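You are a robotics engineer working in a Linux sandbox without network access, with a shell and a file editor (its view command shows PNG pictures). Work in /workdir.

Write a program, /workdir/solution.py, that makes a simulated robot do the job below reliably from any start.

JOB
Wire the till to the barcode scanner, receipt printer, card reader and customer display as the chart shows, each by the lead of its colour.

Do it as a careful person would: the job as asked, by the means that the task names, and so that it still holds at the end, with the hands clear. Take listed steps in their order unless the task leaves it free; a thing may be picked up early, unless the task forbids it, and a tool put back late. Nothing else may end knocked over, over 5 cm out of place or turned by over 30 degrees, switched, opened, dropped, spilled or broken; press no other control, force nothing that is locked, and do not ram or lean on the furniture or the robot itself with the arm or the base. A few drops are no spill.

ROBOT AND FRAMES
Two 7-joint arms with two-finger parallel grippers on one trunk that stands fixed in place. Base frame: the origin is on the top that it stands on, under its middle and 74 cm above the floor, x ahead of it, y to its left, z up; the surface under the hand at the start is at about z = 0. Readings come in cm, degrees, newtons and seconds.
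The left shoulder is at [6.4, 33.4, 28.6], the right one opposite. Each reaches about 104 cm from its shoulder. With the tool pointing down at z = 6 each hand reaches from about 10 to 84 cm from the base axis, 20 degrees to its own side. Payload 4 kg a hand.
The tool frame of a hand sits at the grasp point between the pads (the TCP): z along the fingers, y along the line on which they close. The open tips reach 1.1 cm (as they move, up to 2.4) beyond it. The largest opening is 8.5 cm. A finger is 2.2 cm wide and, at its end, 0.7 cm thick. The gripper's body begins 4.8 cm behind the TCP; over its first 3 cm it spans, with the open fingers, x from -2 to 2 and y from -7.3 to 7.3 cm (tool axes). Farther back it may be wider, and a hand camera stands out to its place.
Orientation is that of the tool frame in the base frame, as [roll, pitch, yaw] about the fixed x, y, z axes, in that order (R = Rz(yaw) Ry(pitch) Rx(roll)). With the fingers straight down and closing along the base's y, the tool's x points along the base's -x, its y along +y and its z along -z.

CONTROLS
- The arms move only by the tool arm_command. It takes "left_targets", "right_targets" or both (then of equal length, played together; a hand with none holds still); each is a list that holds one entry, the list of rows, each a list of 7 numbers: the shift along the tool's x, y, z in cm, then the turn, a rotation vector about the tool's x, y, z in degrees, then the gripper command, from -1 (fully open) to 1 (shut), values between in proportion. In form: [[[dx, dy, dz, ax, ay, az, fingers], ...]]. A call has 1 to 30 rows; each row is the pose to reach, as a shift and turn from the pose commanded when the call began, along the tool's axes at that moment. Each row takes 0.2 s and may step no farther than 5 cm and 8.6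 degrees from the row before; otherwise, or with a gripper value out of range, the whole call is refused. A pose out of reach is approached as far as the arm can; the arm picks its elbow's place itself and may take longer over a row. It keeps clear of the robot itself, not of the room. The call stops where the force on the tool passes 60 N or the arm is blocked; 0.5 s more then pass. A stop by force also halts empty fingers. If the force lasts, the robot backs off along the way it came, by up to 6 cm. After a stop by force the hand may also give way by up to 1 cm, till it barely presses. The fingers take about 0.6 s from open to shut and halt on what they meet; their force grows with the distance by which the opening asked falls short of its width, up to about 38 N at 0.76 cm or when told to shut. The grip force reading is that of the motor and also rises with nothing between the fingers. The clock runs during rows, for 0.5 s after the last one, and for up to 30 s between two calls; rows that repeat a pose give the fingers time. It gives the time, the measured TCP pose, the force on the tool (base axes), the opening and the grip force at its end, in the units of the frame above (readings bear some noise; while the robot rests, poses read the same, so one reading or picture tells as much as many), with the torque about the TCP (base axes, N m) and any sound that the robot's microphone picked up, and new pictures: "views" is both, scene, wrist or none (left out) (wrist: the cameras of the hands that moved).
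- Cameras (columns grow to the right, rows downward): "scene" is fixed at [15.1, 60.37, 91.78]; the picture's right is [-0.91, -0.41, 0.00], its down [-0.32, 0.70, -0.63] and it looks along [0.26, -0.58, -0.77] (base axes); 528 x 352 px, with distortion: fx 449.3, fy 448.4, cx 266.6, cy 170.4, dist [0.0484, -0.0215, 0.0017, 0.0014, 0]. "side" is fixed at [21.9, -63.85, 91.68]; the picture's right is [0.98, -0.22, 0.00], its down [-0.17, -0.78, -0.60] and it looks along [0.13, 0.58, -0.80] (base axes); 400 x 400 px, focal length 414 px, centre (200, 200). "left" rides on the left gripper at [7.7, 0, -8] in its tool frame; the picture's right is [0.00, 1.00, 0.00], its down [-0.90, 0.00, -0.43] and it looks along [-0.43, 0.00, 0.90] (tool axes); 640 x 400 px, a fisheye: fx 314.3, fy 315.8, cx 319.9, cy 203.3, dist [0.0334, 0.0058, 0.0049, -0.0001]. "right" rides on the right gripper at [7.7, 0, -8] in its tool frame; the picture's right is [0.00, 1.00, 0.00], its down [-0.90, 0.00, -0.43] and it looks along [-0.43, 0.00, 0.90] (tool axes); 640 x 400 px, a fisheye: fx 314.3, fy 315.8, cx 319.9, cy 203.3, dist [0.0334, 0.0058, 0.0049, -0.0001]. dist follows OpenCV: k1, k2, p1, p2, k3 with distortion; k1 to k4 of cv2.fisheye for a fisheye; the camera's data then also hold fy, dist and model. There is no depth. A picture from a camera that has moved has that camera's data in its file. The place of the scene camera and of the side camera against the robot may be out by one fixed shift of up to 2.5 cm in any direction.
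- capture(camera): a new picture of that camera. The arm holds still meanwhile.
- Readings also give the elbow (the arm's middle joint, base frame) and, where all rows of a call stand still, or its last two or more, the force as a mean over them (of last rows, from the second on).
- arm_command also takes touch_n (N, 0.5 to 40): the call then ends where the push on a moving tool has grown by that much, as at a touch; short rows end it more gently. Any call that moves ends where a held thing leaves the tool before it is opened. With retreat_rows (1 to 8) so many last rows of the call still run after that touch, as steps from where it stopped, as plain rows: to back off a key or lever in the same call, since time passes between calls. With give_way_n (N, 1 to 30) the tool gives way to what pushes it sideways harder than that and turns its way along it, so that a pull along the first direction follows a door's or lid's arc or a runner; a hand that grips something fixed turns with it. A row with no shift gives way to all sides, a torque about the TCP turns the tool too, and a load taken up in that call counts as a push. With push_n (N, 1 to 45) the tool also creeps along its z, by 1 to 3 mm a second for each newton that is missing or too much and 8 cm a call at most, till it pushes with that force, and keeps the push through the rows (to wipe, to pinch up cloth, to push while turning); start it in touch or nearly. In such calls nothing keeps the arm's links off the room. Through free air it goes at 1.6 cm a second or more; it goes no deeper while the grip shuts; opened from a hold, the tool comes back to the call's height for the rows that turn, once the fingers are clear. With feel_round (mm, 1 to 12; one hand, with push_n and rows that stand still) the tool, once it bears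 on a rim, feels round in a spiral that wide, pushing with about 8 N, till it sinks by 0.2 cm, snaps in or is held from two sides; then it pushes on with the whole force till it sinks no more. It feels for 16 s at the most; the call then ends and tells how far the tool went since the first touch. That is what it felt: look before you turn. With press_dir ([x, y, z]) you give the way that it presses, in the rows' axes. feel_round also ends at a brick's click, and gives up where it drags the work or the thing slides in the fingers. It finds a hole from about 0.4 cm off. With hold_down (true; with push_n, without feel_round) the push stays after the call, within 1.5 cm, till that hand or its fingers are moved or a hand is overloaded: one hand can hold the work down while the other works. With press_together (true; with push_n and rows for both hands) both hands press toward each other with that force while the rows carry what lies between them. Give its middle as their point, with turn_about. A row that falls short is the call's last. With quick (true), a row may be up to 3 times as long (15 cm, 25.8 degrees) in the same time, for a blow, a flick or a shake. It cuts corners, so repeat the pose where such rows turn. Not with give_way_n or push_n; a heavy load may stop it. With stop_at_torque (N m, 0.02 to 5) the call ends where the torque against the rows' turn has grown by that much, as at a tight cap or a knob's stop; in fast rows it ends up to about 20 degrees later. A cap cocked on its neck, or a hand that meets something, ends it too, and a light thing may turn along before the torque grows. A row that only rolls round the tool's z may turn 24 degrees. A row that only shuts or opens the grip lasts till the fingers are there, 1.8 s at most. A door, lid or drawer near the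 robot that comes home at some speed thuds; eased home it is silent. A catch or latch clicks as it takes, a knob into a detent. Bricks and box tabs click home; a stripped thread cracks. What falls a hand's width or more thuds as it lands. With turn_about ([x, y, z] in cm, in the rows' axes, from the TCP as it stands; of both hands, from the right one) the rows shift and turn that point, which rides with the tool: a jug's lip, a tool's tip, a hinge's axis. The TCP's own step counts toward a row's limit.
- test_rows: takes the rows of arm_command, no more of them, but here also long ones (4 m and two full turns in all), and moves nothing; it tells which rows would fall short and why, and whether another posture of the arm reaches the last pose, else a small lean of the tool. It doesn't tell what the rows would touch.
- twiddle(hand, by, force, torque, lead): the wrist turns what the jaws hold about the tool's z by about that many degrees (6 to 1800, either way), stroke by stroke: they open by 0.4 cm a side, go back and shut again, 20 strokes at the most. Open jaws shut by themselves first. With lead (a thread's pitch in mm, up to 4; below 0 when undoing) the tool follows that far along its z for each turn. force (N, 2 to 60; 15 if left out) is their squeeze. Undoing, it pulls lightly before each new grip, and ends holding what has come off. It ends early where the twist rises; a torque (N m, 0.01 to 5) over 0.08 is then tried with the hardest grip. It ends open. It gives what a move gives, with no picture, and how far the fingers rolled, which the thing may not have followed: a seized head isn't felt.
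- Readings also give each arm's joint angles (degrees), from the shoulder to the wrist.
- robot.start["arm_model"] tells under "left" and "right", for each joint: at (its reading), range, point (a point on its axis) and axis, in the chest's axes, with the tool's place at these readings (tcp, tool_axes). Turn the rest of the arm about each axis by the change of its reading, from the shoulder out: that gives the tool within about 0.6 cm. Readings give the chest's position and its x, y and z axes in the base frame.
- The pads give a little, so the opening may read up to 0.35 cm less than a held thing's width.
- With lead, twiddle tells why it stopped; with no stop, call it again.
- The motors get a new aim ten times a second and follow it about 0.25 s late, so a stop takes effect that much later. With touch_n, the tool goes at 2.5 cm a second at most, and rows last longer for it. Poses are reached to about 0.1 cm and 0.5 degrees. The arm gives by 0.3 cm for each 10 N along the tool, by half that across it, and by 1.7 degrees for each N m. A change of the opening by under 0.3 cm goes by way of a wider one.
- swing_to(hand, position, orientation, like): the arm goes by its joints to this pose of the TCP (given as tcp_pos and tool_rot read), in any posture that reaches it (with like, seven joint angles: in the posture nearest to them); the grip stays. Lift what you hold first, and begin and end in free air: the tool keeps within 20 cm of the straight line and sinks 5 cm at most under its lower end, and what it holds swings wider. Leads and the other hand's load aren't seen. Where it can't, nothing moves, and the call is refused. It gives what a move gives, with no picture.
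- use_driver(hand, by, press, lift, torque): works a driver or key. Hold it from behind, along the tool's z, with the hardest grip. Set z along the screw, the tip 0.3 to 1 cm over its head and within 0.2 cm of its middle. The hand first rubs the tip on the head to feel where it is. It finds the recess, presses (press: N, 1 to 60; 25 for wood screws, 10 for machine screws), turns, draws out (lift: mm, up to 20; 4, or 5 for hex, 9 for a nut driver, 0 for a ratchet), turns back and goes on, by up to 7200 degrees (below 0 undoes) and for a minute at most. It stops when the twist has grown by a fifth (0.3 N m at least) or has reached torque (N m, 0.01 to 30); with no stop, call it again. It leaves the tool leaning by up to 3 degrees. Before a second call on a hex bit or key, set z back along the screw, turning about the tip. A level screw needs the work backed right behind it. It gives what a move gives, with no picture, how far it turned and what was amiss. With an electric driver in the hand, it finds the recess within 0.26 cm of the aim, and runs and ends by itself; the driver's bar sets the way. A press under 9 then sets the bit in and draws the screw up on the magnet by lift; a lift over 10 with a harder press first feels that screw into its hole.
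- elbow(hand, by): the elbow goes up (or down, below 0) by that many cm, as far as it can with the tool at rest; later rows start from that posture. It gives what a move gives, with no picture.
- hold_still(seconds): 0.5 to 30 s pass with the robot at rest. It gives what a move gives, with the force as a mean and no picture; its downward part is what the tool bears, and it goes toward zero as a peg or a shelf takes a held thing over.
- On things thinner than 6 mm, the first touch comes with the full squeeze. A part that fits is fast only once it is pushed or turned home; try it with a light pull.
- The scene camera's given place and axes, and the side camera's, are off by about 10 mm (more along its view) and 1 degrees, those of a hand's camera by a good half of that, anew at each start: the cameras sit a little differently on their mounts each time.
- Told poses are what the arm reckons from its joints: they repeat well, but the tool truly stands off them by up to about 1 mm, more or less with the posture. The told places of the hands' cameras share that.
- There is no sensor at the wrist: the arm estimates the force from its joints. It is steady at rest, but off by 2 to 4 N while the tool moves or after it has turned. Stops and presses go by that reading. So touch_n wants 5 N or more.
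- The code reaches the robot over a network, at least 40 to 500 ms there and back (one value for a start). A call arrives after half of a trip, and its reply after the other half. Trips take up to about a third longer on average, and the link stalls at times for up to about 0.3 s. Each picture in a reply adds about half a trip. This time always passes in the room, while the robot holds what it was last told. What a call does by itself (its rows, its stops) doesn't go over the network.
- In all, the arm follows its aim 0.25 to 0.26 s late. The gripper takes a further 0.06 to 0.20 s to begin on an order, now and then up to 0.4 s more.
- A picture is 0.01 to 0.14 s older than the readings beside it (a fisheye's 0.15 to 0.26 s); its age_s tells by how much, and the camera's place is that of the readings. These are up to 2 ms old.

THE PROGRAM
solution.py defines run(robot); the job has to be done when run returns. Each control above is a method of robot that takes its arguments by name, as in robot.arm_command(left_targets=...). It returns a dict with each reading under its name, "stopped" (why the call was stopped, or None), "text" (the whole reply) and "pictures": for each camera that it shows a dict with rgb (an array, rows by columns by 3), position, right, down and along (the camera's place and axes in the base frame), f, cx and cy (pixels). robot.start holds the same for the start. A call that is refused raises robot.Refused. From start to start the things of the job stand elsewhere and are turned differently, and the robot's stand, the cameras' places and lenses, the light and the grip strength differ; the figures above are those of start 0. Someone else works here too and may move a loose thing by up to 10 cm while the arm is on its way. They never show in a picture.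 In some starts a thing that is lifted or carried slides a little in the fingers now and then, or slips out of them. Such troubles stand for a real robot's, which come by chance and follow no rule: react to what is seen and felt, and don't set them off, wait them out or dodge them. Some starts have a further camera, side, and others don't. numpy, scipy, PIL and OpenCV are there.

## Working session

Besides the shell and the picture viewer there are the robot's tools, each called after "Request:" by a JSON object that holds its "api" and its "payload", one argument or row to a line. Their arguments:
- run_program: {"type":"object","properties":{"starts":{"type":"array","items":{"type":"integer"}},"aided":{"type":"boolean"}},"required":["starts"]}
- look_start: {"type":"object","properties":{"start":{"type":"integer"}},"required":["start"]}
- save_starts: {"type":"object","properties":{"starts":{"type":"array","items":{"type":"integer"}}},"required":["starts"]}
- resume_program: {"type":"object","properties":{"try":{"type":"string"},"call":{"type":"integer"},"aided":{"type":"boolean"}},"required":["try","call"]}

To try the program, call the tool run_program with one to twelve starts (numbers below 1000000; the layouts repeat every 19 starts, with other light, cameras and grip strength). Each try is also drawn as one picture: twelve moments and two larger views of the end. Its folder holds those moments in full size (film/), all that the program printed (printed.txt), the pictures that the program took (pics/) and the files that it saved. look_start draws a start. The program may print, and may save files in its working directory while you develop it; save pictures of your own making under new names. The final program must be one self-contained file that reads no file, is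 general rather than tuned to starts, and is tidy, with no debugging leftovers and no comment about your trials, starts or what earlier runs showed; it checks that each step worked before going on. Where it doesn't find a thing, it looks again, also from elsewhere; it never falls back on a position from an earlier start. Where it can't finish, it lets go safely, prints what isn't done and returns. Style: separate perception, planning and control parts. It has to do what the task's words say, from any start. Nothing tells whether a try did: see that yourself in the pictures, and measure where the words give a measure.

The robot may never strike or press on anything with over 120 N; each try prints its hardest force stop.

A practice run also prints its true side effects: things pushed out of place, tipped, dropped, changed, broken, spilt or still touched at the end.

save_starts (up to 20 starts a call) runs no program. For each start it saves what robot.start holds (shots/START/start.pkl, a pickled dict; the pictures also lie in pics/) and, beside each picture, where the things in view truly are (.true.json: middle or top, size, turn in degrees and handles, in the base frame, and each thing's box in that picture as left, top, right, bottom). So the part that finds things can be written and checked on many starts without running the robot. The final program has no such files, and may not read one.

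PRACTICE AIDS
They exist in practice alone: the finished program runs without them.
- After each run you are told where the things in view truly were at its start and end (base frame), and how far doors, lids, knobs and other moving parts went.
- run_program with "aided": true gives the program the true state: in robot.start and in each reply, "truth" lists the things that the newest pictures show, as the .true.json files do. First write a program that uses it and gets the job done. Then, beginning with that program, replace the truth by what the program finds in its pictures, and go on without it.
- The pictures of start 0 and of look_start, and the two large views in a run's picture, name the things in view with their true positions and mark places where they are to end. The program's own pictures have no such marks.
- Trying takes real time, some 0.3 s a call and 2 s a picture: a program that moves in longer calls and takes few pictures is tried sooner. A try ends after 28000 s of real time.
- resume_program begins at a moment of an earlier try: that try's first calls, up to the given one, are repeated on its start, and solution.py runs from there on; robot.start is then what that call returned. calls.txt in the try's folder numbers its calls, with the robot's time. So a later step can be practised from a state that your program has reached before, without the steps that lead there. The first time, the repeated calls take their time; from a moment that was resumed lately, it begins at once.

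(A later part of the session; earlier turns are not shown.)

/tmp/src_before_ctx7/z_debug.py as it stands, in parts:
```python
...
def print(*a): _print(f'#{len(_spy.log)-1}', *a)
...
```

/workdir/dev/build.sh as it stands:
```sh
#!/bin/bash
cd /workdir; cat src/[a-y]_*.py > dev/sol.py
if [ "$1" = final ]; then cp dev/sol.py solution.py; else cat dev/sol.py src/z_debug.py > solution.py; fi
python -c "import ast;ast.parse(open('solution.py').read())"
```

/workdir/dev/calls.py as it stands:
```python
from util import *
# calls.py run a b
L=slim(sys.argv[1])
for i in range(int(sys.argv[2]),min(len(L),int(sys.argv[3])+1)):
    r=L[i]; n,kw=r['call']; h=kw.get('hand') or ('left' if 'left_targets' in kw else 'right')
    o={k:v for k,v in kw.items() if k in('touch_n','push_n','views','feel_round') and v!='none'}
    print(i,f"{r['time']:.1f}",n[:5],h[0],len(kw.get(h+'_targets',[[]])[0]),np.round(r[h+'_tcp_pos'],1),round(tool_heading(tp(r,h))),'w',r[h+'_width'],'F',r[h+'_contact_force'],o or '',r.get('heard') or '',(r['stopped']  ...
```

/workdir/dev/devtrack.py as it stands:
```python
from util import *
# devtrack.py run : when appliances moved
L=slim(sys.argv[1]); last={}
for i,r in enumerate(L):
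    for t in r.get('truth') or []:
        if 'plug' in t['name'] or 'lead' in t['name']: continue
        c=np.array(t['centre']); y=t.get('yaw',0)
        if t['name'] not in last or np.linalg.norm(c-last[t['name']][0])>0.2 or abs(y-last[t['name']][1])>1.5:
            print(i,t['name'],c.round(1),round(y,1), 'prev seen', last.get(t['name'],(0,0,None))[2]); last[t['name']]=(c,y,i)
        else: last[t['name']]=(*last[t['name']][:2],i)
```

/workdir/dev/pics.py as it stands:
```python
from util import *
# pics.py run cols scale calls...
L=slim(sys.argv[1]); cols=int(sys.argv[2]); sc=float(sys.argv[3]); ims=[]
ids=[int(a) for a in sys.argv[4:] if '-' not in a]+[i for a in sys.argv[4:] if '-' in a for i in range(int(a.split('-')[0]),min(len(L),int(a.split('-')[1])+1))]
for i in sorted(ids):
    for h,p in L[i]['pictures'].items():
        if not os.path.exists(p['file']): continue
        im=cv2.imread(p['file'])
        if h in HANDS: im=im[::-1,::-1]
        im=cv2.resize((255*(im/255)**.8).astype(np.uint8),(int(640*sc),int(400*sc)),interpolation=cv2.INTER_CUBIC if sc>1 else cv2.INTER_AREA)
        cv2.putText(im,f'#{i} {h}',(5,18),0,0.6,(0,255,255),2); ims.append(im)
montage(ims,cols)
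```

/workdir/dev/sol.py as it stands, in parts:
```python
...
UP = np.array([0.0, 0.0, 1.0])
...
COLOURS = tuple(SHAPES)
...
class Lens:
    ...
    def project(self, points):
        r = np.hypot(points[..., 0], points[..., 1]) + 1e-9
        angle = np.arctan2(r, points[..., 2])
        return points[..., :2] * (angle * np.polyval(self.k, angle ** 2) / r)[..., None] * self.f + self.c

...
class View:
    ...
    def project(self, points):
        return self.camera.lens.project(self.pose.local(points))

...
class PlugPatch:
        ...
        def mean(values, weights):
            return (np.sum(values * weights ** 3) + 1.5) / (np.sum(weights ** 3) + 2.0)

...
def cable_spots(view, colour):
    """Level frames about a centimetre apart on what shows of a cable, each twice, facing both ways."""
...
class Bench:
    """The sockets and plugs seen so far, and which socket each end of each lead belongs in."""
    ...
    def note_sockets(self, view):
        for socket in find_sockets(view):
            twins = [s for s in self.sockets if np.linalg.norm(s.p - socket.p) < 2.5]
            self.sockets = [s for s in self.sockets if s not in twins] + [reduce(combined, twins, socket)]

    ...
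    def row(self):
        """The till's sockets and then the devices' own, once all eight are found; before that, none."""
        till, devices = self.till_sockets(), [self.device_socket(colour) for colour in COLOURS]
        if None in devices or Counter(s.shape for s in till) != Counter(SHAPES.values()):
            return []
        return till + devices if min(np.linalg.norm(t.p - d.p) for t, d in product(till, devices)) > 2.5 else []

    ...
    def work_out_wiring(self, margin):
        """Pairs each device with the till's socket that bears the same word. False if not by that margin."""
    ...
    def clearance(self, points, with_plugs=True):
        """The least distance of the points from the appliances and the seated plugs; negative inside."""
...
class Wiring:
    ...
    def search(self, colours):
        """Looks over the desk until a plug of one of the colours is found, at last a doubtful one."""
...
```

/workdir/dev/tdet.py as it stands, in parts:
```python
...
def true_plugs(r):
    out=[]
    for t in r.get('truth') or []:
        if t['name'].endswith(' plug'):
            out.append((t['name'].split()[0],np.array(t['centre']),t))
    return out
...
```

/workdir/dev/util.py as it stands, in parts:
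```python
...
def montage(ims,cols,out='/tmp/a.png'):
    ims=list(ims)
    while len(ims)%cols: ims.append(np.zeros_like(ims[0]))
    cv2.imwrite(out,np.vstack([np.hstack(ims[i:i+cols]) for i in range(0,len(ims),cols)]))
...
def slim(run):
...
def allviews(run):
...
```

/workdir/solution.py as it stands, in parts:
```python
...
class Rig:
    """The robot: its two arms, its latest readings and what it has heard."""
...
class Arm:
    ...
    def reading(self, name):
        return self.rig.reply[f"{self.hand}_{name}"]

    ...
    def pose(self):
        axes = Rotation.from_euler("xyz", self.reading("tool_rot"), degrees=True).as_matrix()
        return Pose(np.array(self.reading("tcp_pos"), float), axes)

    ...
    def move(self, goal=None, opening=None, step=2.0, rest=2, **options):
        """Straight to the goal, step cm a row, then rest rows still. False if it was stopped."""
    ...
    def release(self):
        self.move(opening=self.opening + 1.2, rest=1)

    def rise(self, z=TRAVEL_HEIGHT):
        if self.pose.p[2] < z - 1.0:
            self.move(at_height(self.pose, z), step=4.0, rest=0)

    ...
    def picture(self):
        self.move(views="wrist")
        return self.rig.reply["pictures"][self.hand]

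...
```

```bash
cd /workdir; cat > dev/gripstat.py <<'E'
import glob,re,sys
rows=[]
for f in sorted(sum([glob.glob(f'runs/{a}*/printed.txt') for a in sys.argv[1:]],[])):
    T=open(f).read().splitlines(); shift=False; col=''
    for i,l in enumerate(T):
        m=re.match(r"#\d+ \('(\w+)', '\w+'\) \[",l)
        if m: shift=False; col=m[1]
        if '  shift' in l: shift=True
        m=re.search(r'#(\d+)\s+grip \[(.*?)\] ([\d.]+) ([\d.]+) width ([\d.]+)',l)
        if m:
            out=[]
            for k in T[i+1:]:
                if re.match(r"#\d+ \('",k) or ' grip ' in k: break
                if 'SETBACK' in k: out.append(k.split('SETBACK')[1][:40])
                if ' pop' in k: out.append('POP')
                if 'feel_round' in k: out.append('feel')
                if '  slip' in k: out.append(k.split('slip')[1].split(']')[0].strip()+']')
            rows.append((shift,float(m[4]),f[5:16],m[1],col,m[2].split()[0],m[3],m[5],out))
clean=[r for r in rows if not r[0] and r[1]<0.12]
print(len(clean),'clean direct; trouble:',[(r[2],r[3],r[4],r[7],r[8]) for r in clean if any(not o.startswith('[') for o in r[8])])
for r in sorted(rows,key=lambda r:r[:2]):
    if r[1]>=0.12 and (not r[0] or r[1]>0.6 or r[8]): print(*r)
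print('shifts',sum(r[0] for r in rows))
E
python dev/gripstat.py 012 015
```

```text
183 clean direct; trouble: [('012_start32', '76', 'yellow', '1.11', [" the fingers don't hold the yellow plug "]), ('012_start32', '100', 'yellow', '1.11', [" the fingers don't hold the yellow plug "]), ('012_start32', '120', 'yellow', '1.11', [" the fingers don't hold the yellow plug "]), ('012_start32', '186', 'yellow', '1.11', [" the fingers don't hold the yellow plug "]), ('012_start32', '319', 'yellow', '1.07', [" the fingers don't hold the yellow plug "]), ('012_start32', '338', 'yellow', '1.11', [" the fingers don't hold the yellow plug "]), ('012_start32', '357', 'yellow', '1.15', [" the fingers don't hold the yellow plug "]), ('012_start32', '388', 'yellow', '1.07', [" the fingers don't hold the yellow plug "]), ('012_start32', '417', 'yellow', '1.07', [" the fingers don't hold the yellow plug "]), ('012_start32', '524', 'yellow', '1.07', [" the fingers don't hold the yellow plug "]), ('012_start32', '540', 'yellow', '1.11', [" the fingers don't hold the yellow plug "]), ('012_start32', '556', 'yellow', '1.11', [" the fingers don't hold the yellow plug "]), ('012_start32', '572', 'yellow', '1.07', [" the fingers don't hold the yellow plug "]), ('012_start32', '591', 'yellow', '1.11', [" the fingers don't hold the yellow plug "]), ('012_start32', '607', 'yellow', '1.11', [" the fingers don't hold the yellow plug "]), ('012_start39', '259', 'blue', '1.6', ['[ 0.32 -7.03]', ' the blue plug has slipped in the finger']), ('015_start43', '305', 'blue', '1.61', ['[ 0.3  -3.38]', 'feel']), ('015_start46', '137', 'yellow', '1.73', [' the left arm was stopped: stopped (left']), ('015_start48', '65', 'yellow', '1.73', ['[0.02 7.23]', ' the yellow plug has slipped in the fing']), ('015_start49',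 '310', 'green', '2.7', [" the fingers don't hold the green plug b"]), ('015_start49', '319', 'green', '2.7', [" the fingers don't hold the green plug b"]), ('015_start49', '328', 'green', '2.81', [" the fingers don't hold the green plug b"]), ('015_start49', '337', 'green', '2.93', [" the fingers don't hold the green plug b"]), ('015_start49', '542', 'green', '3.19', [" the fingers don't hold the green plug b"]), ('015_start49', '551', 'green', '3.19', [" the fingers don't hold the green plug b"]), ('015_start51', '69', 'yellow', '1.08', [' there was no room to turn the yellow pl']), ('015_start51', '103', 'yellow', '1.13', [' there was no room to turn the yellow pl']), ('015_start51', '122', 'yellow', '1.08', [' there was no room to turn the yellow pl']), ('015_start51', '200', 'yellow', '1.13', [' there was no room to turn the yellow pl']), ('015_start52', '145', 'red', '1.72', ['[ 0.05 -6.53]', ' the red plug has slipped in the fingers']), ('015_start52', '172', 'red', '1.72', ['[ 0.17 -9.06]', ' the red plug has slipped in the fingers']), ('015_start70', '307', 'red', '1.72', [' the left arm was stopped: stopped (left']), ('015_start70', '333', 'red', '1.68', ['[-0.64  7.43]', ' the red plug has slipped in the fingers']), ('015_start75', '171', 'yellow', '1.12', [' there was no room to turn the yellow pl'])]
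False 0.12 015_start43 363 red -1. 3.3 1.71 ['[-0.04  4.77]']
False 0.12 015_start45 65 green -0.3 2.8 1.28 ['POP', ' the right hand was held up on its way']
False 0.12 015_start47 162 red -0.1 2.45 1.71 ['[0.08 1.55]']
False 0.12 015_start56 214 red -0.7 3.3 1.72 ['[0.03 2.16]']
False 0.12 015_start70 286 red -0.7 3.3 1.72 ['[-0.04 -0.33]']
False 0.14 012_start31 132 green -1.3 2.8 1.22 ['[ 0.22 -4.45]']
False 0.14 012_start31 271 yellow -0.4 3.3 1.66 ['[ 0.03 -1.15]']
False 0.14 012_start33 178 blue -0.4 2.35 1.6 ['[0.11 1.26]']
False 0.14 012_start39 126 green -0.1 2.8 1.2 ['[ 0.2  -0.21]']
False 0.14 012_start39 283 blue -0.3 3.2 1.64 ['[ 0.24 -6.53]', ' the blue plug has slipped in the finger']
False 0.14 012_start44 274 green -1.3 2.8 1.2 ['[0.02 0.21]']
False 0.14 015_start48 42 yellow -1.3 2.45 1.66 ['[0.07 2.07]']
False 0.17 012_start33 101 red -1.3 2.8 1.68 ['[-0.06 -0.23]']
False 0.17 015_start56 299 green -0.7 2.3 1.17 ['[-0.26  4.47]', " the green plug's socket isn't where it "]
False 0.19 012_start38 167 blue -0.7 2.35 1.6 ['[0.02 0.4]']
False 0.26 012_start34 173 red -1.3 2.45 1.68 ['[-0.18 -1.78]']
False 0.29 012_start35 174 blue -1.3 2.35 1.61 ['[-0.02  0.31]']
False 0.31 015_start47 211 green -1.3 1.95 1.16 ['[ 0.04 -0.15]']
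False 0.34 012_start31 92 green -1. 1.95 1.22 ['[-0.17  2.32]']
False 0.6 012_start38 392 blue -1.3 3.2 1.6 ['[-0.   -1.19]']
False 0.6 015_start48 349 blue -1.3 2.35 1.6 ['[ 0.03 -4.49]']
False 0.62 015_start46 191 blue -0.4 3.2 1.63 ['[-0.12  2.17]']
False 0.65 015_start43 153 blue -0.1 2.35 1.64 ['[-0.77  6.85]', ' the blue plug has slipped in the finger']
False 0.65 015_start75 254 blue -1.3 2.35 1.6 ['[-0.02 -0.41]']
False 0.67 012_start39 235 blue -0.7 2.35 1.6 ['[-0.46  9.53]', ' the blue plug has slipped in the finger']
False 0.72 012_start42 240 red -1.3 2.45 1.68 ['[-0.12  2.42]']
False 0.77 015_start46 90 red -0.1 2.45 1.73 ['[ 0.04 -2.45]']
False 0.79 012_start39 214 blue -0.1 2.35 1.6 ['[ 0.1  -0.84]']
False 0.79 015_start52 359 yellow -0.1 2.45 1.72 ['[-0.03 -5.3]']
False 0.82 012_start32 287 blue -1.3 2.35 1.6 ['[-0.15 -1.02]']
False 0.82 015_start48 211 green -1.3 1.95 1.15 ['[-0.03 -1.46]']
False 0.84 012_start38 124 red -0.4 2.45 1.67 ['[0.05 1.19]']
False 0.86 012_start31 205 yellow -1.3 2.8 0.35 [" the fingers don't hold the yellow plug "]
False 0.89 015_start56 189 blue -0.1 3.2 1.61 ['[ 0.05 -1.18]']
False 0.91 012_start44 152 red -0.1 2.45 1.72 ['[-0.15 -2.06]']
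False 0.91 015_start48 270 red -1. 2.45 1.66 ['[0.09 1.77]']
False 0.91 015_start51 317 blue -0.1 3.2 1.61 ['[ 0.04 -2.41]']
False 0.91 015_start75 364 green -0.4 1.95 1.15 ['[0.16 0.72]']
False 0.94 015_start75 233 blue -1.3 2.35 1.6 ['[-0.02  0.26]']
False 1.01 015_start43 126 green -1.3 1.95 1.24 ['[-0.43 -4.47]', 'feel']
False 1.03 015_start49 105 blue -0.1 2.35 1.56 [' the right hand was held up on its way']
False 1.06 015_start56 278 green -1.3 1.95 1.17 ['[0.05 0.2]']
False 1.08 015_start52 195 blue -1.3 2.7 1.64 ['[-0.16  1.13]']
False 1.08 015_start70 171 blue -0.1 3.2 1.6 ['[ 0.06 -0.41]']
False 1.2 015_start48 113 blue -1.3 3.2 1.6 ['[-0.25  0.92]']
False 1.34 015_start48 147 blue -1.3 3.2 1.6 [' the right hand was held up on its way']
False 1.44 015_start49 610 green -1.3 1.95 3.19 [" the fingers don't hold the green plug b"]
False 1.44 015_start52 389 yellow -0.1 2.45 1.72 ['[-0.45  8.99]', ' the yellow plug has slipped in the fing']
False 1.61 015_start45 237 blue -0.1 3.2 1.59 ['[ 0.03 -0.21]']
False 1.8 012_start33 220 yellow -1. 3.3 1.72 ['[-0.48  2.93]']
False 1.97 015_start45 106 green -1.3 2.8 1.16 ['[-0.02 -2.2]']
False 2.02 015_start49 632 green -0.4 1.95 3.19 [" the fingers don't hold the green plug b"]
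True 0.12 012_start32 457 yellow -4.4 2.4 0.27 ['POP', ' the yellow lead is caught']
True 0.65 015_start45 202 blue 1.8 3.2 1.59 []
True 0.94 015_start43 290 blue -6.1 1.6 0.28 []
True 1.3 015_start49 457 green -7.2 1.6 0.3 []
True 1.37 015_start49 574 green 1.2 1.95 3.19 []
True 1.61 015_start52 114 red -5.9 1.6 0.32 []
True 1.73 015_start49 694 blue -3.4 2.4 3.19 []
True 2.06 015_start49 425 green -3.5 1.6 3.15 []
True 2.23 015_start49 377 green -5.4 1.6 3.12 []
True 3.12 015_start43 260 blue -7.4 1.6 0.47 ['POP', ' the blue lead is caught']
shifts 83
```

```bash
cd /workdir; grep -n "green', 'device\|Not done" runs/015_start52/printed.txt | cut -c1-200; python dev/devtrack.py 15s52; grep -n "def plane" -A12 src/b_view.py; grep -n "class View" -A50 src/b_view.py | sed -n 1,62p
```

```text
18:#50 ('green', 'device') [ 19.9  -12.16   2.8 ] -44.8 0.08
27:#77 ('green', 'device') [40.6 27.   0.6] -126 0.93 ('right', 7.3)
34:#100   check ('green', 'device') -0.18
127:#433   check ('green', 'device') None
129:#435   check ('green', 'device') None
130:#437   check ('green', 'device') None
138:#451 Not done: the green lead isn't seen to be home in the device
0 card reader [32.1 -5.2  4. ] -150.0 prev seen None
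0 till [49.1  7.4  9.7] -135.0 prev seen None
0 customer display [ 24.7 -17.    7.3] -135.0 prev seen None
1 till roll [ 29.  -43.1   3.3] -110.0 prev seen None
8 receipt printer [62.8 23.5  4.7] -137.0 prev seen None
9 barcode scanner [71.3 32.8  6.6] -134.0 prev seen None
48 wiring chart [85.  12.9 13.3] -134.0 prev seen None
120 customer display [ 24.9 -16.6   7.3] -138.0 prev seen 119
228 card reader [32.7 -6.2  4. ] -150.0 prev seen 227
341 barcode scanner [72.6 31.6  6.6] -134.0 prev seen 340
424 receipt printer [63.  23.3  4.7] -137.0 prev seen 423
103:    def plane(self, z, reach, pitch):
104-        """A square grid of points at one height, round the place under the camera."""
105-        span = np.arange(-reach, reach, pitch)
106-        return (grid(span, span, [z]) + self.pose.p * (1, 1, 0)).reshape(len(span), len(span), 3)
107-
108-    @cached_property
109-    def chroma(self):
110-        return log_chroma(self.rgb) - self.camera.desk.astype(np.float32)
111-
112-    @cached_property
113-    def colour(self):
114-        return colourfulness(self.chroma)
115-
79:class View:
80-    """A hand camera's picture, with the camera's true place in the base frame."""
81-
82-    def __init__(self, picture, camera, opening):
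83-        self.rgb = np.asarray(picture["rgb"], np.float32)
84-        self.camera, self.opening = camera, opening
85-        self.tool = told_camera(picture) @ camera.told.inverse()
86-        self.pose = self.tool @ camera.true
87-
88-    def project(self, points):
89-        return self.camera.lens.project(self.pose.local(points))
90-
91-    def rays(self, uv):
92-        return self.camera.lens.rays(uv) @ self.pose.R.T
93-
94-    def sample(self, image, points):
95-        return remap(image, self.project(points))
96-
97-    def distance(self, point):
98-        return float(np.linalg.norm(point - self.pose.p))
99-
100-    def sees(self, points):
101-        return self.sample(self.free, points) > 0.99
102-
103-    def plane(self, z, reach, pitch):
104-        """A square grid of points at one height, round the place under the camera."""
105-        span = np.arange(-reach, reach, pitch)
106-        return (grid(span, span, [z]) + self.pose.p * (1, 1, 0)).reshape(len(span), len(span), 3)
107-
108-    @cached_property
109-    def chroma(self):
110-        return log_chroma(self.rgb) - self.camera.desk.astype(np.float32)
111-
112-    @cached_property
113-    def colour(self):
114-        return colourfulness(self.chroma)
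115-
116-    @cached_property
117-    def any_colour(self):
118-        return np.max(list(self.colour.values()), axis=0)
119-
120-    @cached_property
121-    def near_colour(self):
122-        """Each colour's map widened over its blurred fringe."""
123-        return {name: cv2.dilate(image, np.ones((3, 3))) for name, image in self.colour.items()}
124-
125-    @cached_property
126-    def depth_inside(self):
127-        """For each colour, how many pixels deep inside a patch of that colour each pixel lies."""
128-        return {name: cv2.distanceTransform((image * self.free > 0.4).astype(np.uint8), cv2.DIST_L2, 5)
129-                for name, image in self.colour.items()}
```

```bash
cd /workdir; python dev/pics.py 15s52 3 0.8 100 101-125 433 435 437; python - <<'E'
import sys; sys.path[:0]=['dev']
from util import *
from tdet import true_plugs
L=slim('15s52')
for i in (100,119,120,121,433,435,437):
    print(i,[(np.round(p,1),t['tilt'],t['yaw']) for c,p,t in true_plugs(L[i]) if c=='green'])
E
sed -n 34,50p runs/015_start52/printed.txt | cut -c1-170
```

```text
100 [(array([37.4,  6.8,  2.8]), 90, -135.0), (array([ 19.2, -11.4,   2.8]), 90, -135.0)]
119 [(array([37.4,  6.8,  2.8]), 90, -135.0), (array([ 19.2, -11.4,   2.8]), 90, -135.0)]
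120 [(array([37.4,  6.8,  2.8]), 90, -135.0), (array([ 19.6, -10.5,   2.9]), 89, -141.0)]
121 [(array([37.4,  6.8,  2.8]), 90, -135.0), (array([ 19.6, -10.5,   2.9]), 89, -141.0)]
433 [(array([37.4,  6.8,  2.8]), 91, -135.0), (array([ 19.6, -10.5,   2.8]), 89, -140.0)]
435 [(array([37.4,  6.8,  2.8]), 91, -135.0), (array([ 19.6, -10.5,   2.8]), 89, -140.0)]
437 [(array([37.4,  6.8,  2.8]), 91, -135.0), (array([ 19.6, -10.5,   2.8]), 89, -140.0)]
#100   check ('green', 'device') -0.18
#100 ('red', 'till') [19.5 15.4  0.5] 76 0.93 ('right', 5.4)
#103   shift 1.69 [18.2  9.2  2.4] [21.2  6.5  2.4] left 0.91
#114   grip [-5.9 -0.   0. ] 1.6 1.61 width 0.32
      #117 arm_command None stopped in row 5 (left hand): the force on the tool changed by as much as was asked; the commanded pose now lies on the row's line, as far alo
#119 ('red', 'till') [24.3 13.9  0.6] 76 0.93 ('right', 6.7)
#127   shift 0.16 [23.1 11.1  2.4] [17.5 13.3  2.4] right 0.91
#131   grip [-3.9 -0.1  3. ] 1.6 0.07 width 0.24
      #135 arm_command None stopped in row 5 (right hand): the force on the tool changed by as much as was asked; the commanded pose now lies on the row's line, as far al
#137 ('red', 'till') [19.1 16.9  0.6] 66 0.72 ('right', 2.6)
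#145   grip [-0.4  0.   0. ] 3.3 0.0 width 1.72
#149   sight True [42.34 10.16  2.8 ] -44.9 [42.38 10.13  2.81] -44.9
#152   slip [ 0.05 -6.53] 1.68
#152   SETBACK the red plug has slipped in the fingers
#154   put away [36.9 15.7  0.6]
#160 ('red', 'device') [36.9 15.7  0.6] -45 0.72 ('left', 5.4)
#172   grip [-0.4 -0.  -0. ] 3.3 0.0 width 1.72
```

View /tmp/a.png

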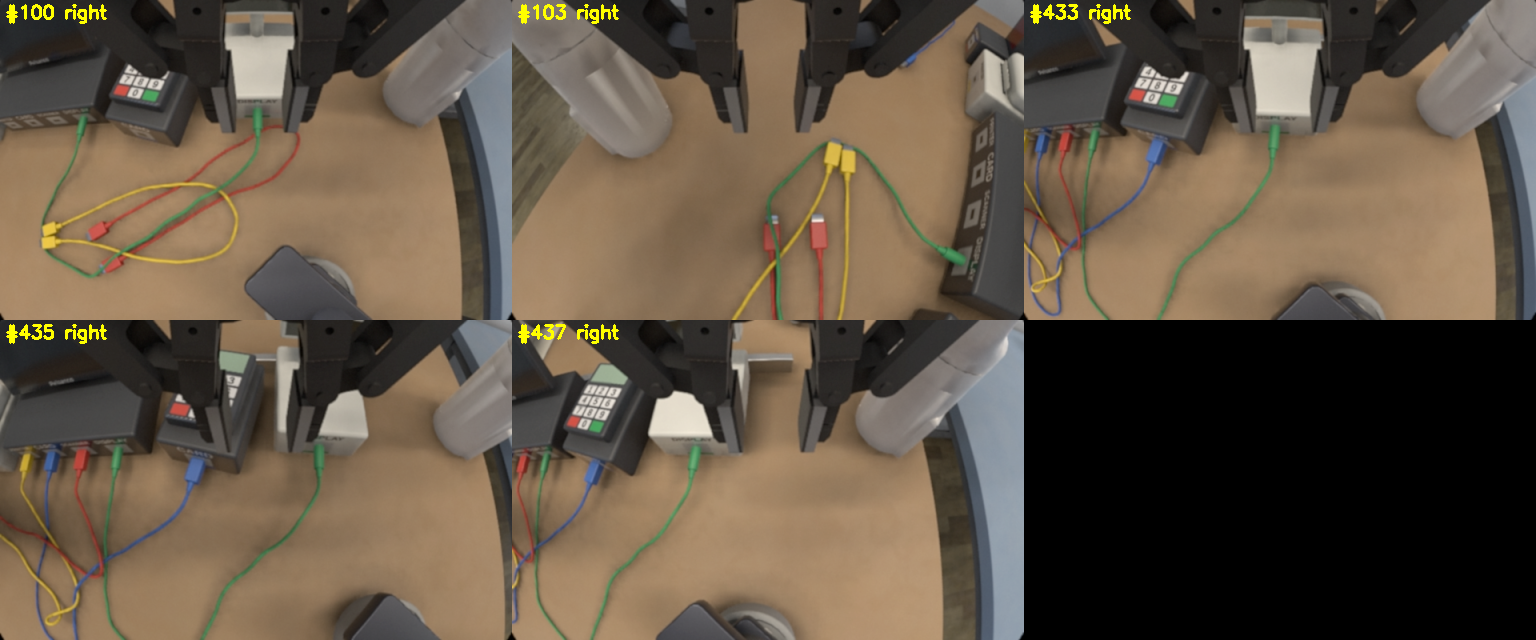

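```bash
cd /workdir; python dev/calls.py 15s52 110 127; python - <<'E'
import sys; sys.path[:0]=['dev']
from util import *
from tdet import true_plugs
L=slim('15s52')
for i in range(113,123):
    print(i,L[i]['right_tcp_pos'],L[i]['left_tcp_pos'],[(c,np.round(p,1)) for c,p,t in true_plugs(L[i]) if c in('red','yellow')])
E
```

```text
110 295.3 swing l 0 [19.4 18.9 20.4] 53 w 8.53 F [0.4, 0.2, -1.8]   
111 298.3 swing l 0 [18.2  9.2 18. ] 77 w 8.53 F [0.0, 1.2, -1.9]   
112 300.4 arm_c l 7 [18.3  9.2  5.7] 77 w 1.59 F [-0.4, 0.6, -0.9]   
113 302.9 arm_c l 9 [18.2  9.3  2.4] 77 w 1.59 F [-0.5, -1.2, 1.2] {'touch_n': 10.0}  
114 304.0 arm_c l 1 [18.2  9.3  2.4] 77 w 0.32 F [-2.1, -1.2, 1.9]   
115 306.0 arm_c l 4 [17.6  6.2  3.6] 77 w 0.32 F [-0.4, 1.9, 0.5] {'touch_n': 12.0}  
116 308.9 arm_c l 11 [21.2  6.6  4.5] 137 w 0.32 F [-0.1, -0.8, 0.1] {'touch_n': 12.0}  
117 310.7 arm_c l 6 [21.2  6.6  2.8] 137 w 0.32 F [0.4, -0.1, 1.9] {'touch_n': 8.0}  stopped in row 5 (left hand): the force on the tool changed 
118 311.8 arm_c l 1 [21.2  6.6  2.8] 137 w 1.52 F [1.5, -0.2, 1.9]   
119 312.9 arm_c l 2 [21.2  6.5  6. ] 137 w 1.52 F [0.3, -1.0, -0.8]   
120 315.2 arm_c l 3 [21.2  6.5 18. ] 137 w 1.52 F [0.6, 0.3, -0.4]   
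121 318.4 swing l 0 [23.4 47.7 27.6] -116 w 1.52 F [1.1, -0.9, 0.0]   
122 320.6 swing l 0 [24. 58. 30.] -90 w 1.52 F [0.2, 0.0, -0.7]   
123 323.3 swing r 0 [ 24.4 -36.3  26.6] -42 w 2.44 F [0.8, -1.3, 0.0]   
124 325.5 swing r 0 [ 24.8 -14.6  23.1] 5 w 2.44 F [-1.9, -2.5, -0.3]   
125 328.1 swing r 0 [25.1  7.  19.8] 53 w 2.44 F [-3.5, -1.8, -4.9]   
126 330.1 swing r 0 [25.2 17.8 18. ] 76 w 2.44 F [-4.2, -1.7, -5.0]   
127 331.2 arm_c r 2 [25.3 17.8 18. ] 76 w 2.44 F [-3.9, -1.2, -5.2] {'views': 'wrist'}  
113 [24.06, -57.99, 30.02] [18.25, 9.26, 2.44] [('red', array([24.2, 14.1,  0.6])), ('red', array([19.6, 15.2,  0.6])), ('yellow', array([30.2, 21. ,  0.6])), ('yellow', array([28.7, 22.3,  0.6]))]
114 [24.06, -57.99, 30.02] [18.2, 9.28, 2.42] [('red', array([24.2, 14.1,  0.6])), ('red', array([19.5, 15.2,  0.6])), ('yellow', array([30.1, 21. ,  0.6])), ('yellow', array([28.7, 22.3,  0.6]))]
115 [24.06, -57.99, 30.02] [17.65, 6.17, 3.57] [('red', array([24.2, 14. ,  0.6])), ('red', array([18.8, 12.1,  0.8])), ('yellow', array([27.6, 20. ,  0.6])), ('yellow', array([25.9, 20.6,  0.6]))]
116 [24.06, -57.99, 30.02] [21.18, 6.55, 4.46] [('red', array([24.3, 14. ,  0.6])), ('red', array([16.9, 10.5,  1.1])), ('yellow', array([26.8, 19.4,  0.6])), ('yellow', array([25.1, 19.9,  0.6]))]
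117 [24.06, -57.99, 30.02] [21.17, 6.55, 2.79] [('red', array([24.2, 14. ,  0.6])), ('red', array([16.7, 10.6,  0.6])), ('yellow', array([26.7, 19.2,  0.6])), ('yellow', array([25. , 19.9,  0.6]))]
118 [24.06, -57.99, 30.02] [21.18, 6.55, 2.79] [('red', array([24.4, 14.5,  0.6])), ('red', array([16.8, 11. ,  0.6])), ('yellow', array([26.7, 19.2,  0.6])), ('yellow', array([25. , 20.2,  0.6]))]
119 [24.06, -57.98, 30.02] [21.16, 6.54, 6.05] [('red', array([24.4, 14.5,  0.6])), ('red', array([16.8, 11. ,  0.6])), ('yellow', array([26.7, 19.2,  0.6])), ('yellow', array([25. , 20.2,  0.6]))]
120 [24.06, -57.98, 30.02] [21.16, 6.47, 18.0] [('red', array([24.6, 14.9,  0.6])), ('red', array([15.8, 12.3,  0.6])), ('yellow', array([26.9, 18.1,  0.6])), ('yellow', array([24.6, 18.4,  0.6]))]
121 [24.06, -57.98, 30.02] [23.42, 47.67, 27.56] [('red', array([24.6, 14.9,  0.6])), ('red', array([15.8, 12.3,  0.6])), ('yellow', array([26.9, 18.1,  0.6])), ('yellow', array([24.6, 18.4,  0.6]))]
122 [24.06, -57.99, 30.02] [24.03, 58.03, 30.03] [('red', array([24.6, 14.9,  0.6])), ('red', array([15.8, 12.3,  0.6])), ('yellow', array([26.9, 18.1,  0.6])), ('yellow', array([24.6, 18.4,  0.6]))]
```

```bash
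cd /workdir; cat /tmp/exp.py; cat > /tmp/exp.py <<'E'

def _run(robot):
    rig = Rig(robot)
    arm = min(rig.arms.values(), key=lambda a: a.pose.p[2])
    w = 1.6 if arm.opening < 2.6 else 1.2
    print('start', arm.hand, arm.opening, arm.pose.p)
    for o in (w - 0.3, w - 0.65, 0.0):
        arm.move(opening=o, rest=1)
        print('asked', o, 'opening', arm.opening, 'grip', arm.reading('finger_force'), arm.reading('contact_force'), rig.reply['time'])
    arm.picture()
    arm.release(); arm.rise()
E
dev/build.sh; cat /tmp/exp.py >> solution.py; cat dev/tplan.py | head -30
```

```text
def _run(robot):
    rig = Rig(robot); arm = rig.arms["right"]; arm.asked_opening = 2.35
    def show(tag): print(tag, rig.reply["time"], arm.pose.p, arm.reading("contact_force"), arm.opening, arm.reading("finger_force"), [(t["centre"], t["yaw"]) for t in rig.reply.get("truth") or [] if t["name"] == "blue plug"][:1])
    arm.picture(); show("before")
    arm.move(opening=0.0, rest=1); show("shut")
    arm.picture(); show("after")
from util import *
from tdet import true_plugs
# tplan.py run calls... : what would be planned for each plug shown in those views
def bench_for(L,V,upto=22):
    b=Bench()
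    for i,v in V.items():
        if 0<i<=upto: b.note_sockets(v)
    assert b.work_out_wiring(0.1); return b
def set_filled(b,L,i):
    b.filled=set()
    for r in L[:i+1]:
        for c,p,t in true_plugs(r):
            if abs(p[2]-2.8)<0.15 and abs(t["tilt"]-90)<3 and min(np.linalg.norm(p-r[h+'_tcp_pos']) for h in HANDS)>5:
                port=min([(c,TILL),(c,DEVICE)],key=lambda q:np.linalg.norm(b.ports[q].p-p))
                if np.linalg.norm(b.ports[port].p-p)<3: b.filled.add(port)
def draw_grasp(im,v,g,col,k=1.5):
    for s in(-1,1):
        q=g.frame.carry([(x,s*y,0.3) for x,y in((-1.1,g.opening/2),(1.1,g.opening/2),(1.1,g.opening/2+.75),(-1.1,g.opening/2+.75))])
        cv2.polylines(im,[((v.project(q)+0.5)*k*16-8).astype(np.int32)],True,col,1,cv2.LINE_AA,4)
def draw_plug(im,v,p,col,k=1.5):
    for part in plug_parts(p.shape):
        cv2.polylines(im,[cv2.convexHull(((v.project(p.pose.carry(part))+0.5)*k*16-8).astype(np.int32))],True,col,1,cv2.LINE_AA,4)
if __name__=='__main__':
    ims=[]
    for arg in sys.argv[1:]:
        run,ids=arg.split(':'); L,V=allviews(run); b=bench_for(L,V)
        for i in map(int,ids.split(',')):
            v=V[i]; set_filled(b,L,i); b.plugs=[]; b.note_plugs(v,True)
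            now={h:np.array(L[i][h+'_joint angles']) for h in HANDS}
            p=min(b.plugs,key=lambda p:np.linalg.norm(p.pose.p-v.tool.carry([4,0,17])))
```

Request:
{"api": "resume_program", "payload": {
  "try": "015_start49",
  "call": 104,
  "aided": true
}}

```text
start 49: the program ran to its end; ended at 300 s after 6 calls; force stops 0; side effects: none; picture: runs/017_start49/film.png
truly, at the start (base frame, cm): red lead middle [26.0, -18.5, 0.3]; red plug middle [28.7, -1.9, 0.6], turned -1.0 degrees; red plug middle [23.9, -1.8, 0.6], turned -1.0 degrees; yellow lead middle [36.6, -5.1, 0.3]; yellow plug middle [37.9, 12.0, 0.6], turned 16.0 degrees; yellow plug middle [33.3, 10.7, 0.6], turned 16.0 degrees; blue lead middle [29.6, 43.3, 0.5]; blue plug middle [27.3, 26.4, 0.7], turned 169.0 degrees; blue plug middle [22.1, 28.0, 0.7], turned 163.0 degrees; green lead middle [29.9, 40.3, 0.3]; green plug middle [38.8, 26.0, 0.6], turned -162.0 degrees; green plug middle [34.3, 24.1, 0.6], turned -159.0 degrees; barcode scanner middle [47.0, 47.4, 6.6], turned -85.0 degrees; wiring chart middle [70.8, 46.8, 13.3], turned -91.0 degrees; card reader middle [46.1, -11.2, 4.0], turned -88.0 degrees; receipt printer middle [49.5, 32.5, 4.7], turned -90.0 degrees
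truly, at the end (base frame, cm): red lead middle [26.0, -18.0, 0.3]; red plug middle [28.7, -1.9, 0.6], turned -1.0 degrees; red plug middle [24.5, -0.8, 0.6], turned -5.0 degrees; yellow lead middle [26.1, 25.0, 1.0]; yellow plug middle [41.5, 32.5, 2.7], turned -89.0 degrees; yellow plug middle [41.6, 18.8, 2.8], turned -90.0 degrees; blue lead middle [29.6, 43.5, 0.5]; blue plug middle [27.4, 26.7, 0.7], turned 170.0 degrees; blue plug middle [22.1, 28.0, 0.7], turned 163.0 degrees; green lead middle [30.0, 40.3, 0.3]; green plug middle [38.8, 26.0, 0.6], turned -161.0 degrees; green plug middle [34.3, 24.1, 0.6], turned -159.0 degrees; receipt printer middle [49.5, 32.5, 4.7], turned -90.0 degrees; till middle [49.5, 10.0, 9.7], turned -90.0 degrees; barcode scanner middle [47.0, 47.4, 6.6], turned -85.0 degrees; card reader middle [46.1, -11.2, 4.0], turned -88.0 degrees
#0 start right 2.36 [27.59 26.82  2.93]
#1 asked 1.3 opening 1.63 grip 11.5 [0.9, 0.7, 0.9] 290.6
#2 asked 0.9500000000000001 opening 1.63 grip 23.9 [0.1, 0.9, 1.0] 292.5
#3 asked 0.0 opening 1.63 grip 38.5 [0.0, 0.9, 0.7] 294.4
wall 17 cpu 1 sim 299.5 calls 7 pics 1
```

Request:
{"api": "resume_program", "payload": {
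  "try": "015_start45",
  "call": 64,
  "aided": true
}}

```text
start 45: the program ran to its end; ended at 179 s after 6 calls; force stops 0; side effects: none; picture: runs/018_start45/film.png
truly, at the start (base frame, cm): red lead middle [28.4, -7.4, 0.3]; red plug middle [22.2, 8.2, 0.6], turned 30.0 degrees; red plug middle [18.0, 5.8, 0.6], turned 30.0 degrees; yellow lead middle [33.8, -13.2, 0.4]; yellow plug middle [32.8, 3.5, 0.6], turned 12.0 degrees; yellow plug middle [28.5, 2.5, 0.6], turned 23.0 degrees; blue lead middle [22.2, 35.2, 0.5]; blue plug middle [24.6, 18.3, 0.7], turned -180.0 degrees; blue plug middle [19.8, 18.4, 0.7], turned -180.0 degrees; green lead middle [24.7, 27.0, 0.3]; green plug middle [34.4, 13.4, 0.6], turned -160.0 degrees; green plug middle [30.2, 10.9, 0.6], turned -152.0 degrees; barcode scanner middle [49.5, 46.0, 6.6], turned -90.0 degrees; card reader middle [46.7, -10.1, 4.0], turned -89.0 degrees; wiring chart middle [70.5, 43.0, 13.3], turned -87.0 degrees; receipt printer middle [47.6, 31.4, 4.7], turned -88.0 degrees
truly, at the end (base frame, cm): red lead middle [28.4, -7.4, 0.3]; red plug middle [22.2, 8.2, 0.6], turned 30.0 degrees; red plug middle [18.0, 5.8, 0.6], turned 30.0 degrees; yellow lead middle [33.8, -13.2, 0.4]; yellow plug middle [32.8, 3.5, 0.6], turned 12.0 degrees; yellow plug middle [28.5, 2.5, 0.6], turned 23.0 degrees; blue lead middle [22.4, 34.9, 0.4]; blue plug middle [23.5, 18.0, 0.7], turned 176.0 degrees; blue plug middle [19.9, 18.3, 0.7], turned 177.0 degrees; green lead middle [28.3, 17.7, 0.6]; green plug middle [41.7, 1.2, 2.8], turned -90.0 degrees; green plug middle [30.1, 10.5, 0.6], turned -152.0 degrees; barcode scanner middle [49.5, 46.0, 6.6], turned -90.0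 degrees; receipt printer middle [47.6, 31.4, 4.7], turned -88.0 degrees; till middle [49.5, 10.0, 9.7], turned -90.0 degrees; card reader middle [46.7, -10.1, 4.0], turned -89.0 degrees
#0 start right 2.84 [30.33 11.02  2.74]
#1 asked 0.8999999999999999 opening 1.33 grip 15.6 [-1.4, -0.5, -1.3] 164.1
#2 asked 0.5499999999999999 opening 1.28 grip 31.8 [-1.6, -0.5, -1.6] 169.8
#3 asked 0.0 opening 1.28 grip 32.0 [-1.1, -0.4, -1.6] 175.4
wall 35 cpu 1 sim 179.3 calls 7 pics 1
```

```bash
cd /workdir; rm -rf /tmp/src_before_ctx8; cp -r src /tmp/src_before_ctx8; dev/build.sh; sed -n 130,175p src/b_view.py; cat > dev/tdrape.py <<'E'
from util import *
from scipy.sparse.csgraph import connected_components
# tdrape.py runs: leads lying on appliances in the first two views
def drape(b,view,colour):
    points=np.array([s.p for s in cable_spots(view,colour)[::2]]).reshape(-1,3)
    if not len(points): return None
    depth=np.array([b.clearance(np.linspace(p,view.pose.p,30),False) for p in points])
    _,lab=connected_components(np.linalg.norm(points[:,None]-points,axis=2)<2.0)
    out=[]
    for k in set(lab):
        up=(lab==k)&(depth<-1.5); dn=(lab==k)&(depth>1.0)
        if up.sum()>=2: out.append((int(up.sum()),int(dn.sum()),points[up].mean(0).round().tolist()[:2]))
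    return out
for run in sys.argv[1:]:
    L,V=allviews(run); b=Bench(); seen=[]
    for i,v in V.items():
        if i>0 and not b.ports: b.note_sockets(v); seen.append(i); b.row() and b.work_out_wiring(0.4)
    print(run,'layout',int(run.split('s')[1])%19,[(i,c,d) for i in seen for c in COLOURS for d in [drape(b,V[i],c)] if d],flush=True)
E
timeout 560 python dev/tdrape.py 15s41 15s51 15s56 15s43 15s45 15s52 2>&1 | grep -v wiring | cut -c1-900
```

```text
    @cached_property
    def things(self):
        """Over 0.5 where the picture shows anything but the desk: lead colours and greys."""
        desk = self.camera.desk.astype(np.float32)
        return np.maximum(self.any_colour, 0.75 * (self.chroma @ -desk) / (desk @ desk))

    @cached_property
    def light(self):
        return np.log(self.rgb.mean(axis=2) + 8.0)

    @cached_property
    def free(self):
        """1 where the picture shows the room, 0 where it shows the hand's own fingers."""
        mask = np.zeros(self.rgb.shape[:2], np.uint8)
        mask[2:-2, 2:-2] = 1
        half, tip = self.opening / 2, finger_reach(self.opening)
        boxes = [((-1.1, 1.1), (half, half + 0.8), (tip - 3.8, tip)),
                 ((-0.8, 0.8), (half + 0.7, half + 1.5), (tip - 3.8, tip - 0.2)),
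                 ((-1.4, 1.4), (half + 0.15, half + 3.5), (tip - 5.2, tip - 3.3)),
                 ((-2.0, 2.0), (min(half, 1.0) + 0.3, 7.3), (-8.0, tip - 5.6))]
        for (xs, ys, zs), side in product(boxes, (-1, 1)):
            corners = grid(np.linspace(*xs, 3), side * np.linspace(*ys, 5), np.linspace(*zs, 3))
            uv = self.camera.lens.project(self.camera.true.local(corners))
            cv2.fillConvexPoly(mask, cv2.convexHull(np.round(uv * 16).astype(np.int32)), 0, shift=4)
        return mask.astype(np.float32)


def find_edges(image, uv, normals, reach):
    """Along each normal, the offset of the strongest fall of the image, and its steepness."""
    steps = np.arange(-reach, reach + 0.01, 0.5)
    profile = remap(image, uv[:, None] + steps[None, :, None] * normals[:, None])
    fall = -ndimage.gaussian_filter1d(profile, 1.5, axis=1, order=1, mode="nearest") * 2.0
    best = np.argmax((fall * (1.0 - 0.4 * np.abs(steps) / reach))[:, 1:-1], axis=1) + 1
    a, b, c = (fall[np.arange(len(uv)), best + k] for k in (-1, 0, 1))
    between = np.clip(0.5 * (a - c) / np.minimum(a - 2 * b + c, -1e-9), -1.0, 1.0)
    return steps[best] + 0.5 * between, b


# ======================================================================================
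# Perception: where the hand cameras sit, from the edges of the open fingers
# ======================================================================================

# Edges of the open finger on the tool's +y side: from, to, and the way from light to dark.
FINGER_EDGES = (((-1.1, 4.335, -2.0), (-1.1, 4.335, 0.8), (0, 1, 0)),
                ((-0.6, 4.285, 1.08), (0.6, 4.28, 1.08), (0, 1, 0)),
15s41 layout 3 [(4, 'green', [(3, 29, [45.0, 44.0])])]
15s51 layout 13 [(3, 'yellow', [(3, 3, [46.0, 3.0])])]
15s56 layout 18 []
15s43 layout 5 []
15s45 layout 7 []
15s52 layout 14 []
```

```bash
cd /workdir; cat > dev/tdrape2.py <<'E'
from util import *
ims=[]
for run in sys.argv[1:]:
    L,V=allviews(run); b=Bench(); seen=[]
    for i,v in V.items():
        if i>0 and not b.ports: b.note_sockets(v); seen.append(i); b.row() and b.work_out_wiring(0.4)
    for i in seen[:2]:
        v=V[i]; k=1.2; im=cv2.resize((255*(v.rgb[...,::-1]/255)**.8).astype(np.uint8),None,fx=k,fy=k)
        for c in COLOURS:
            for s in cable_spots(v,c)[::2]:
                d=b.clearance(np.linspace(s.p,v.pose.p,30),False)
                cv2.circle(im,tuple(np.round(v.project(s.p+0.3*UP)*k).astype(int).tolist()),2,(255,0,255) if d<-1.5 else (255,255,0) if d<0 else (255,255,255),-1)
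        im=im[::-1,::-1].copy(); cv2.putText(im,f'{run} #{i}',(5,18),0,0.6,(0,255,255),2); ims.append(im)
montage(ims,2)
E
python dev/tdrape2.py 15s41 15s51 15s56 | grep -v wiring
```

```text
(no output)
```

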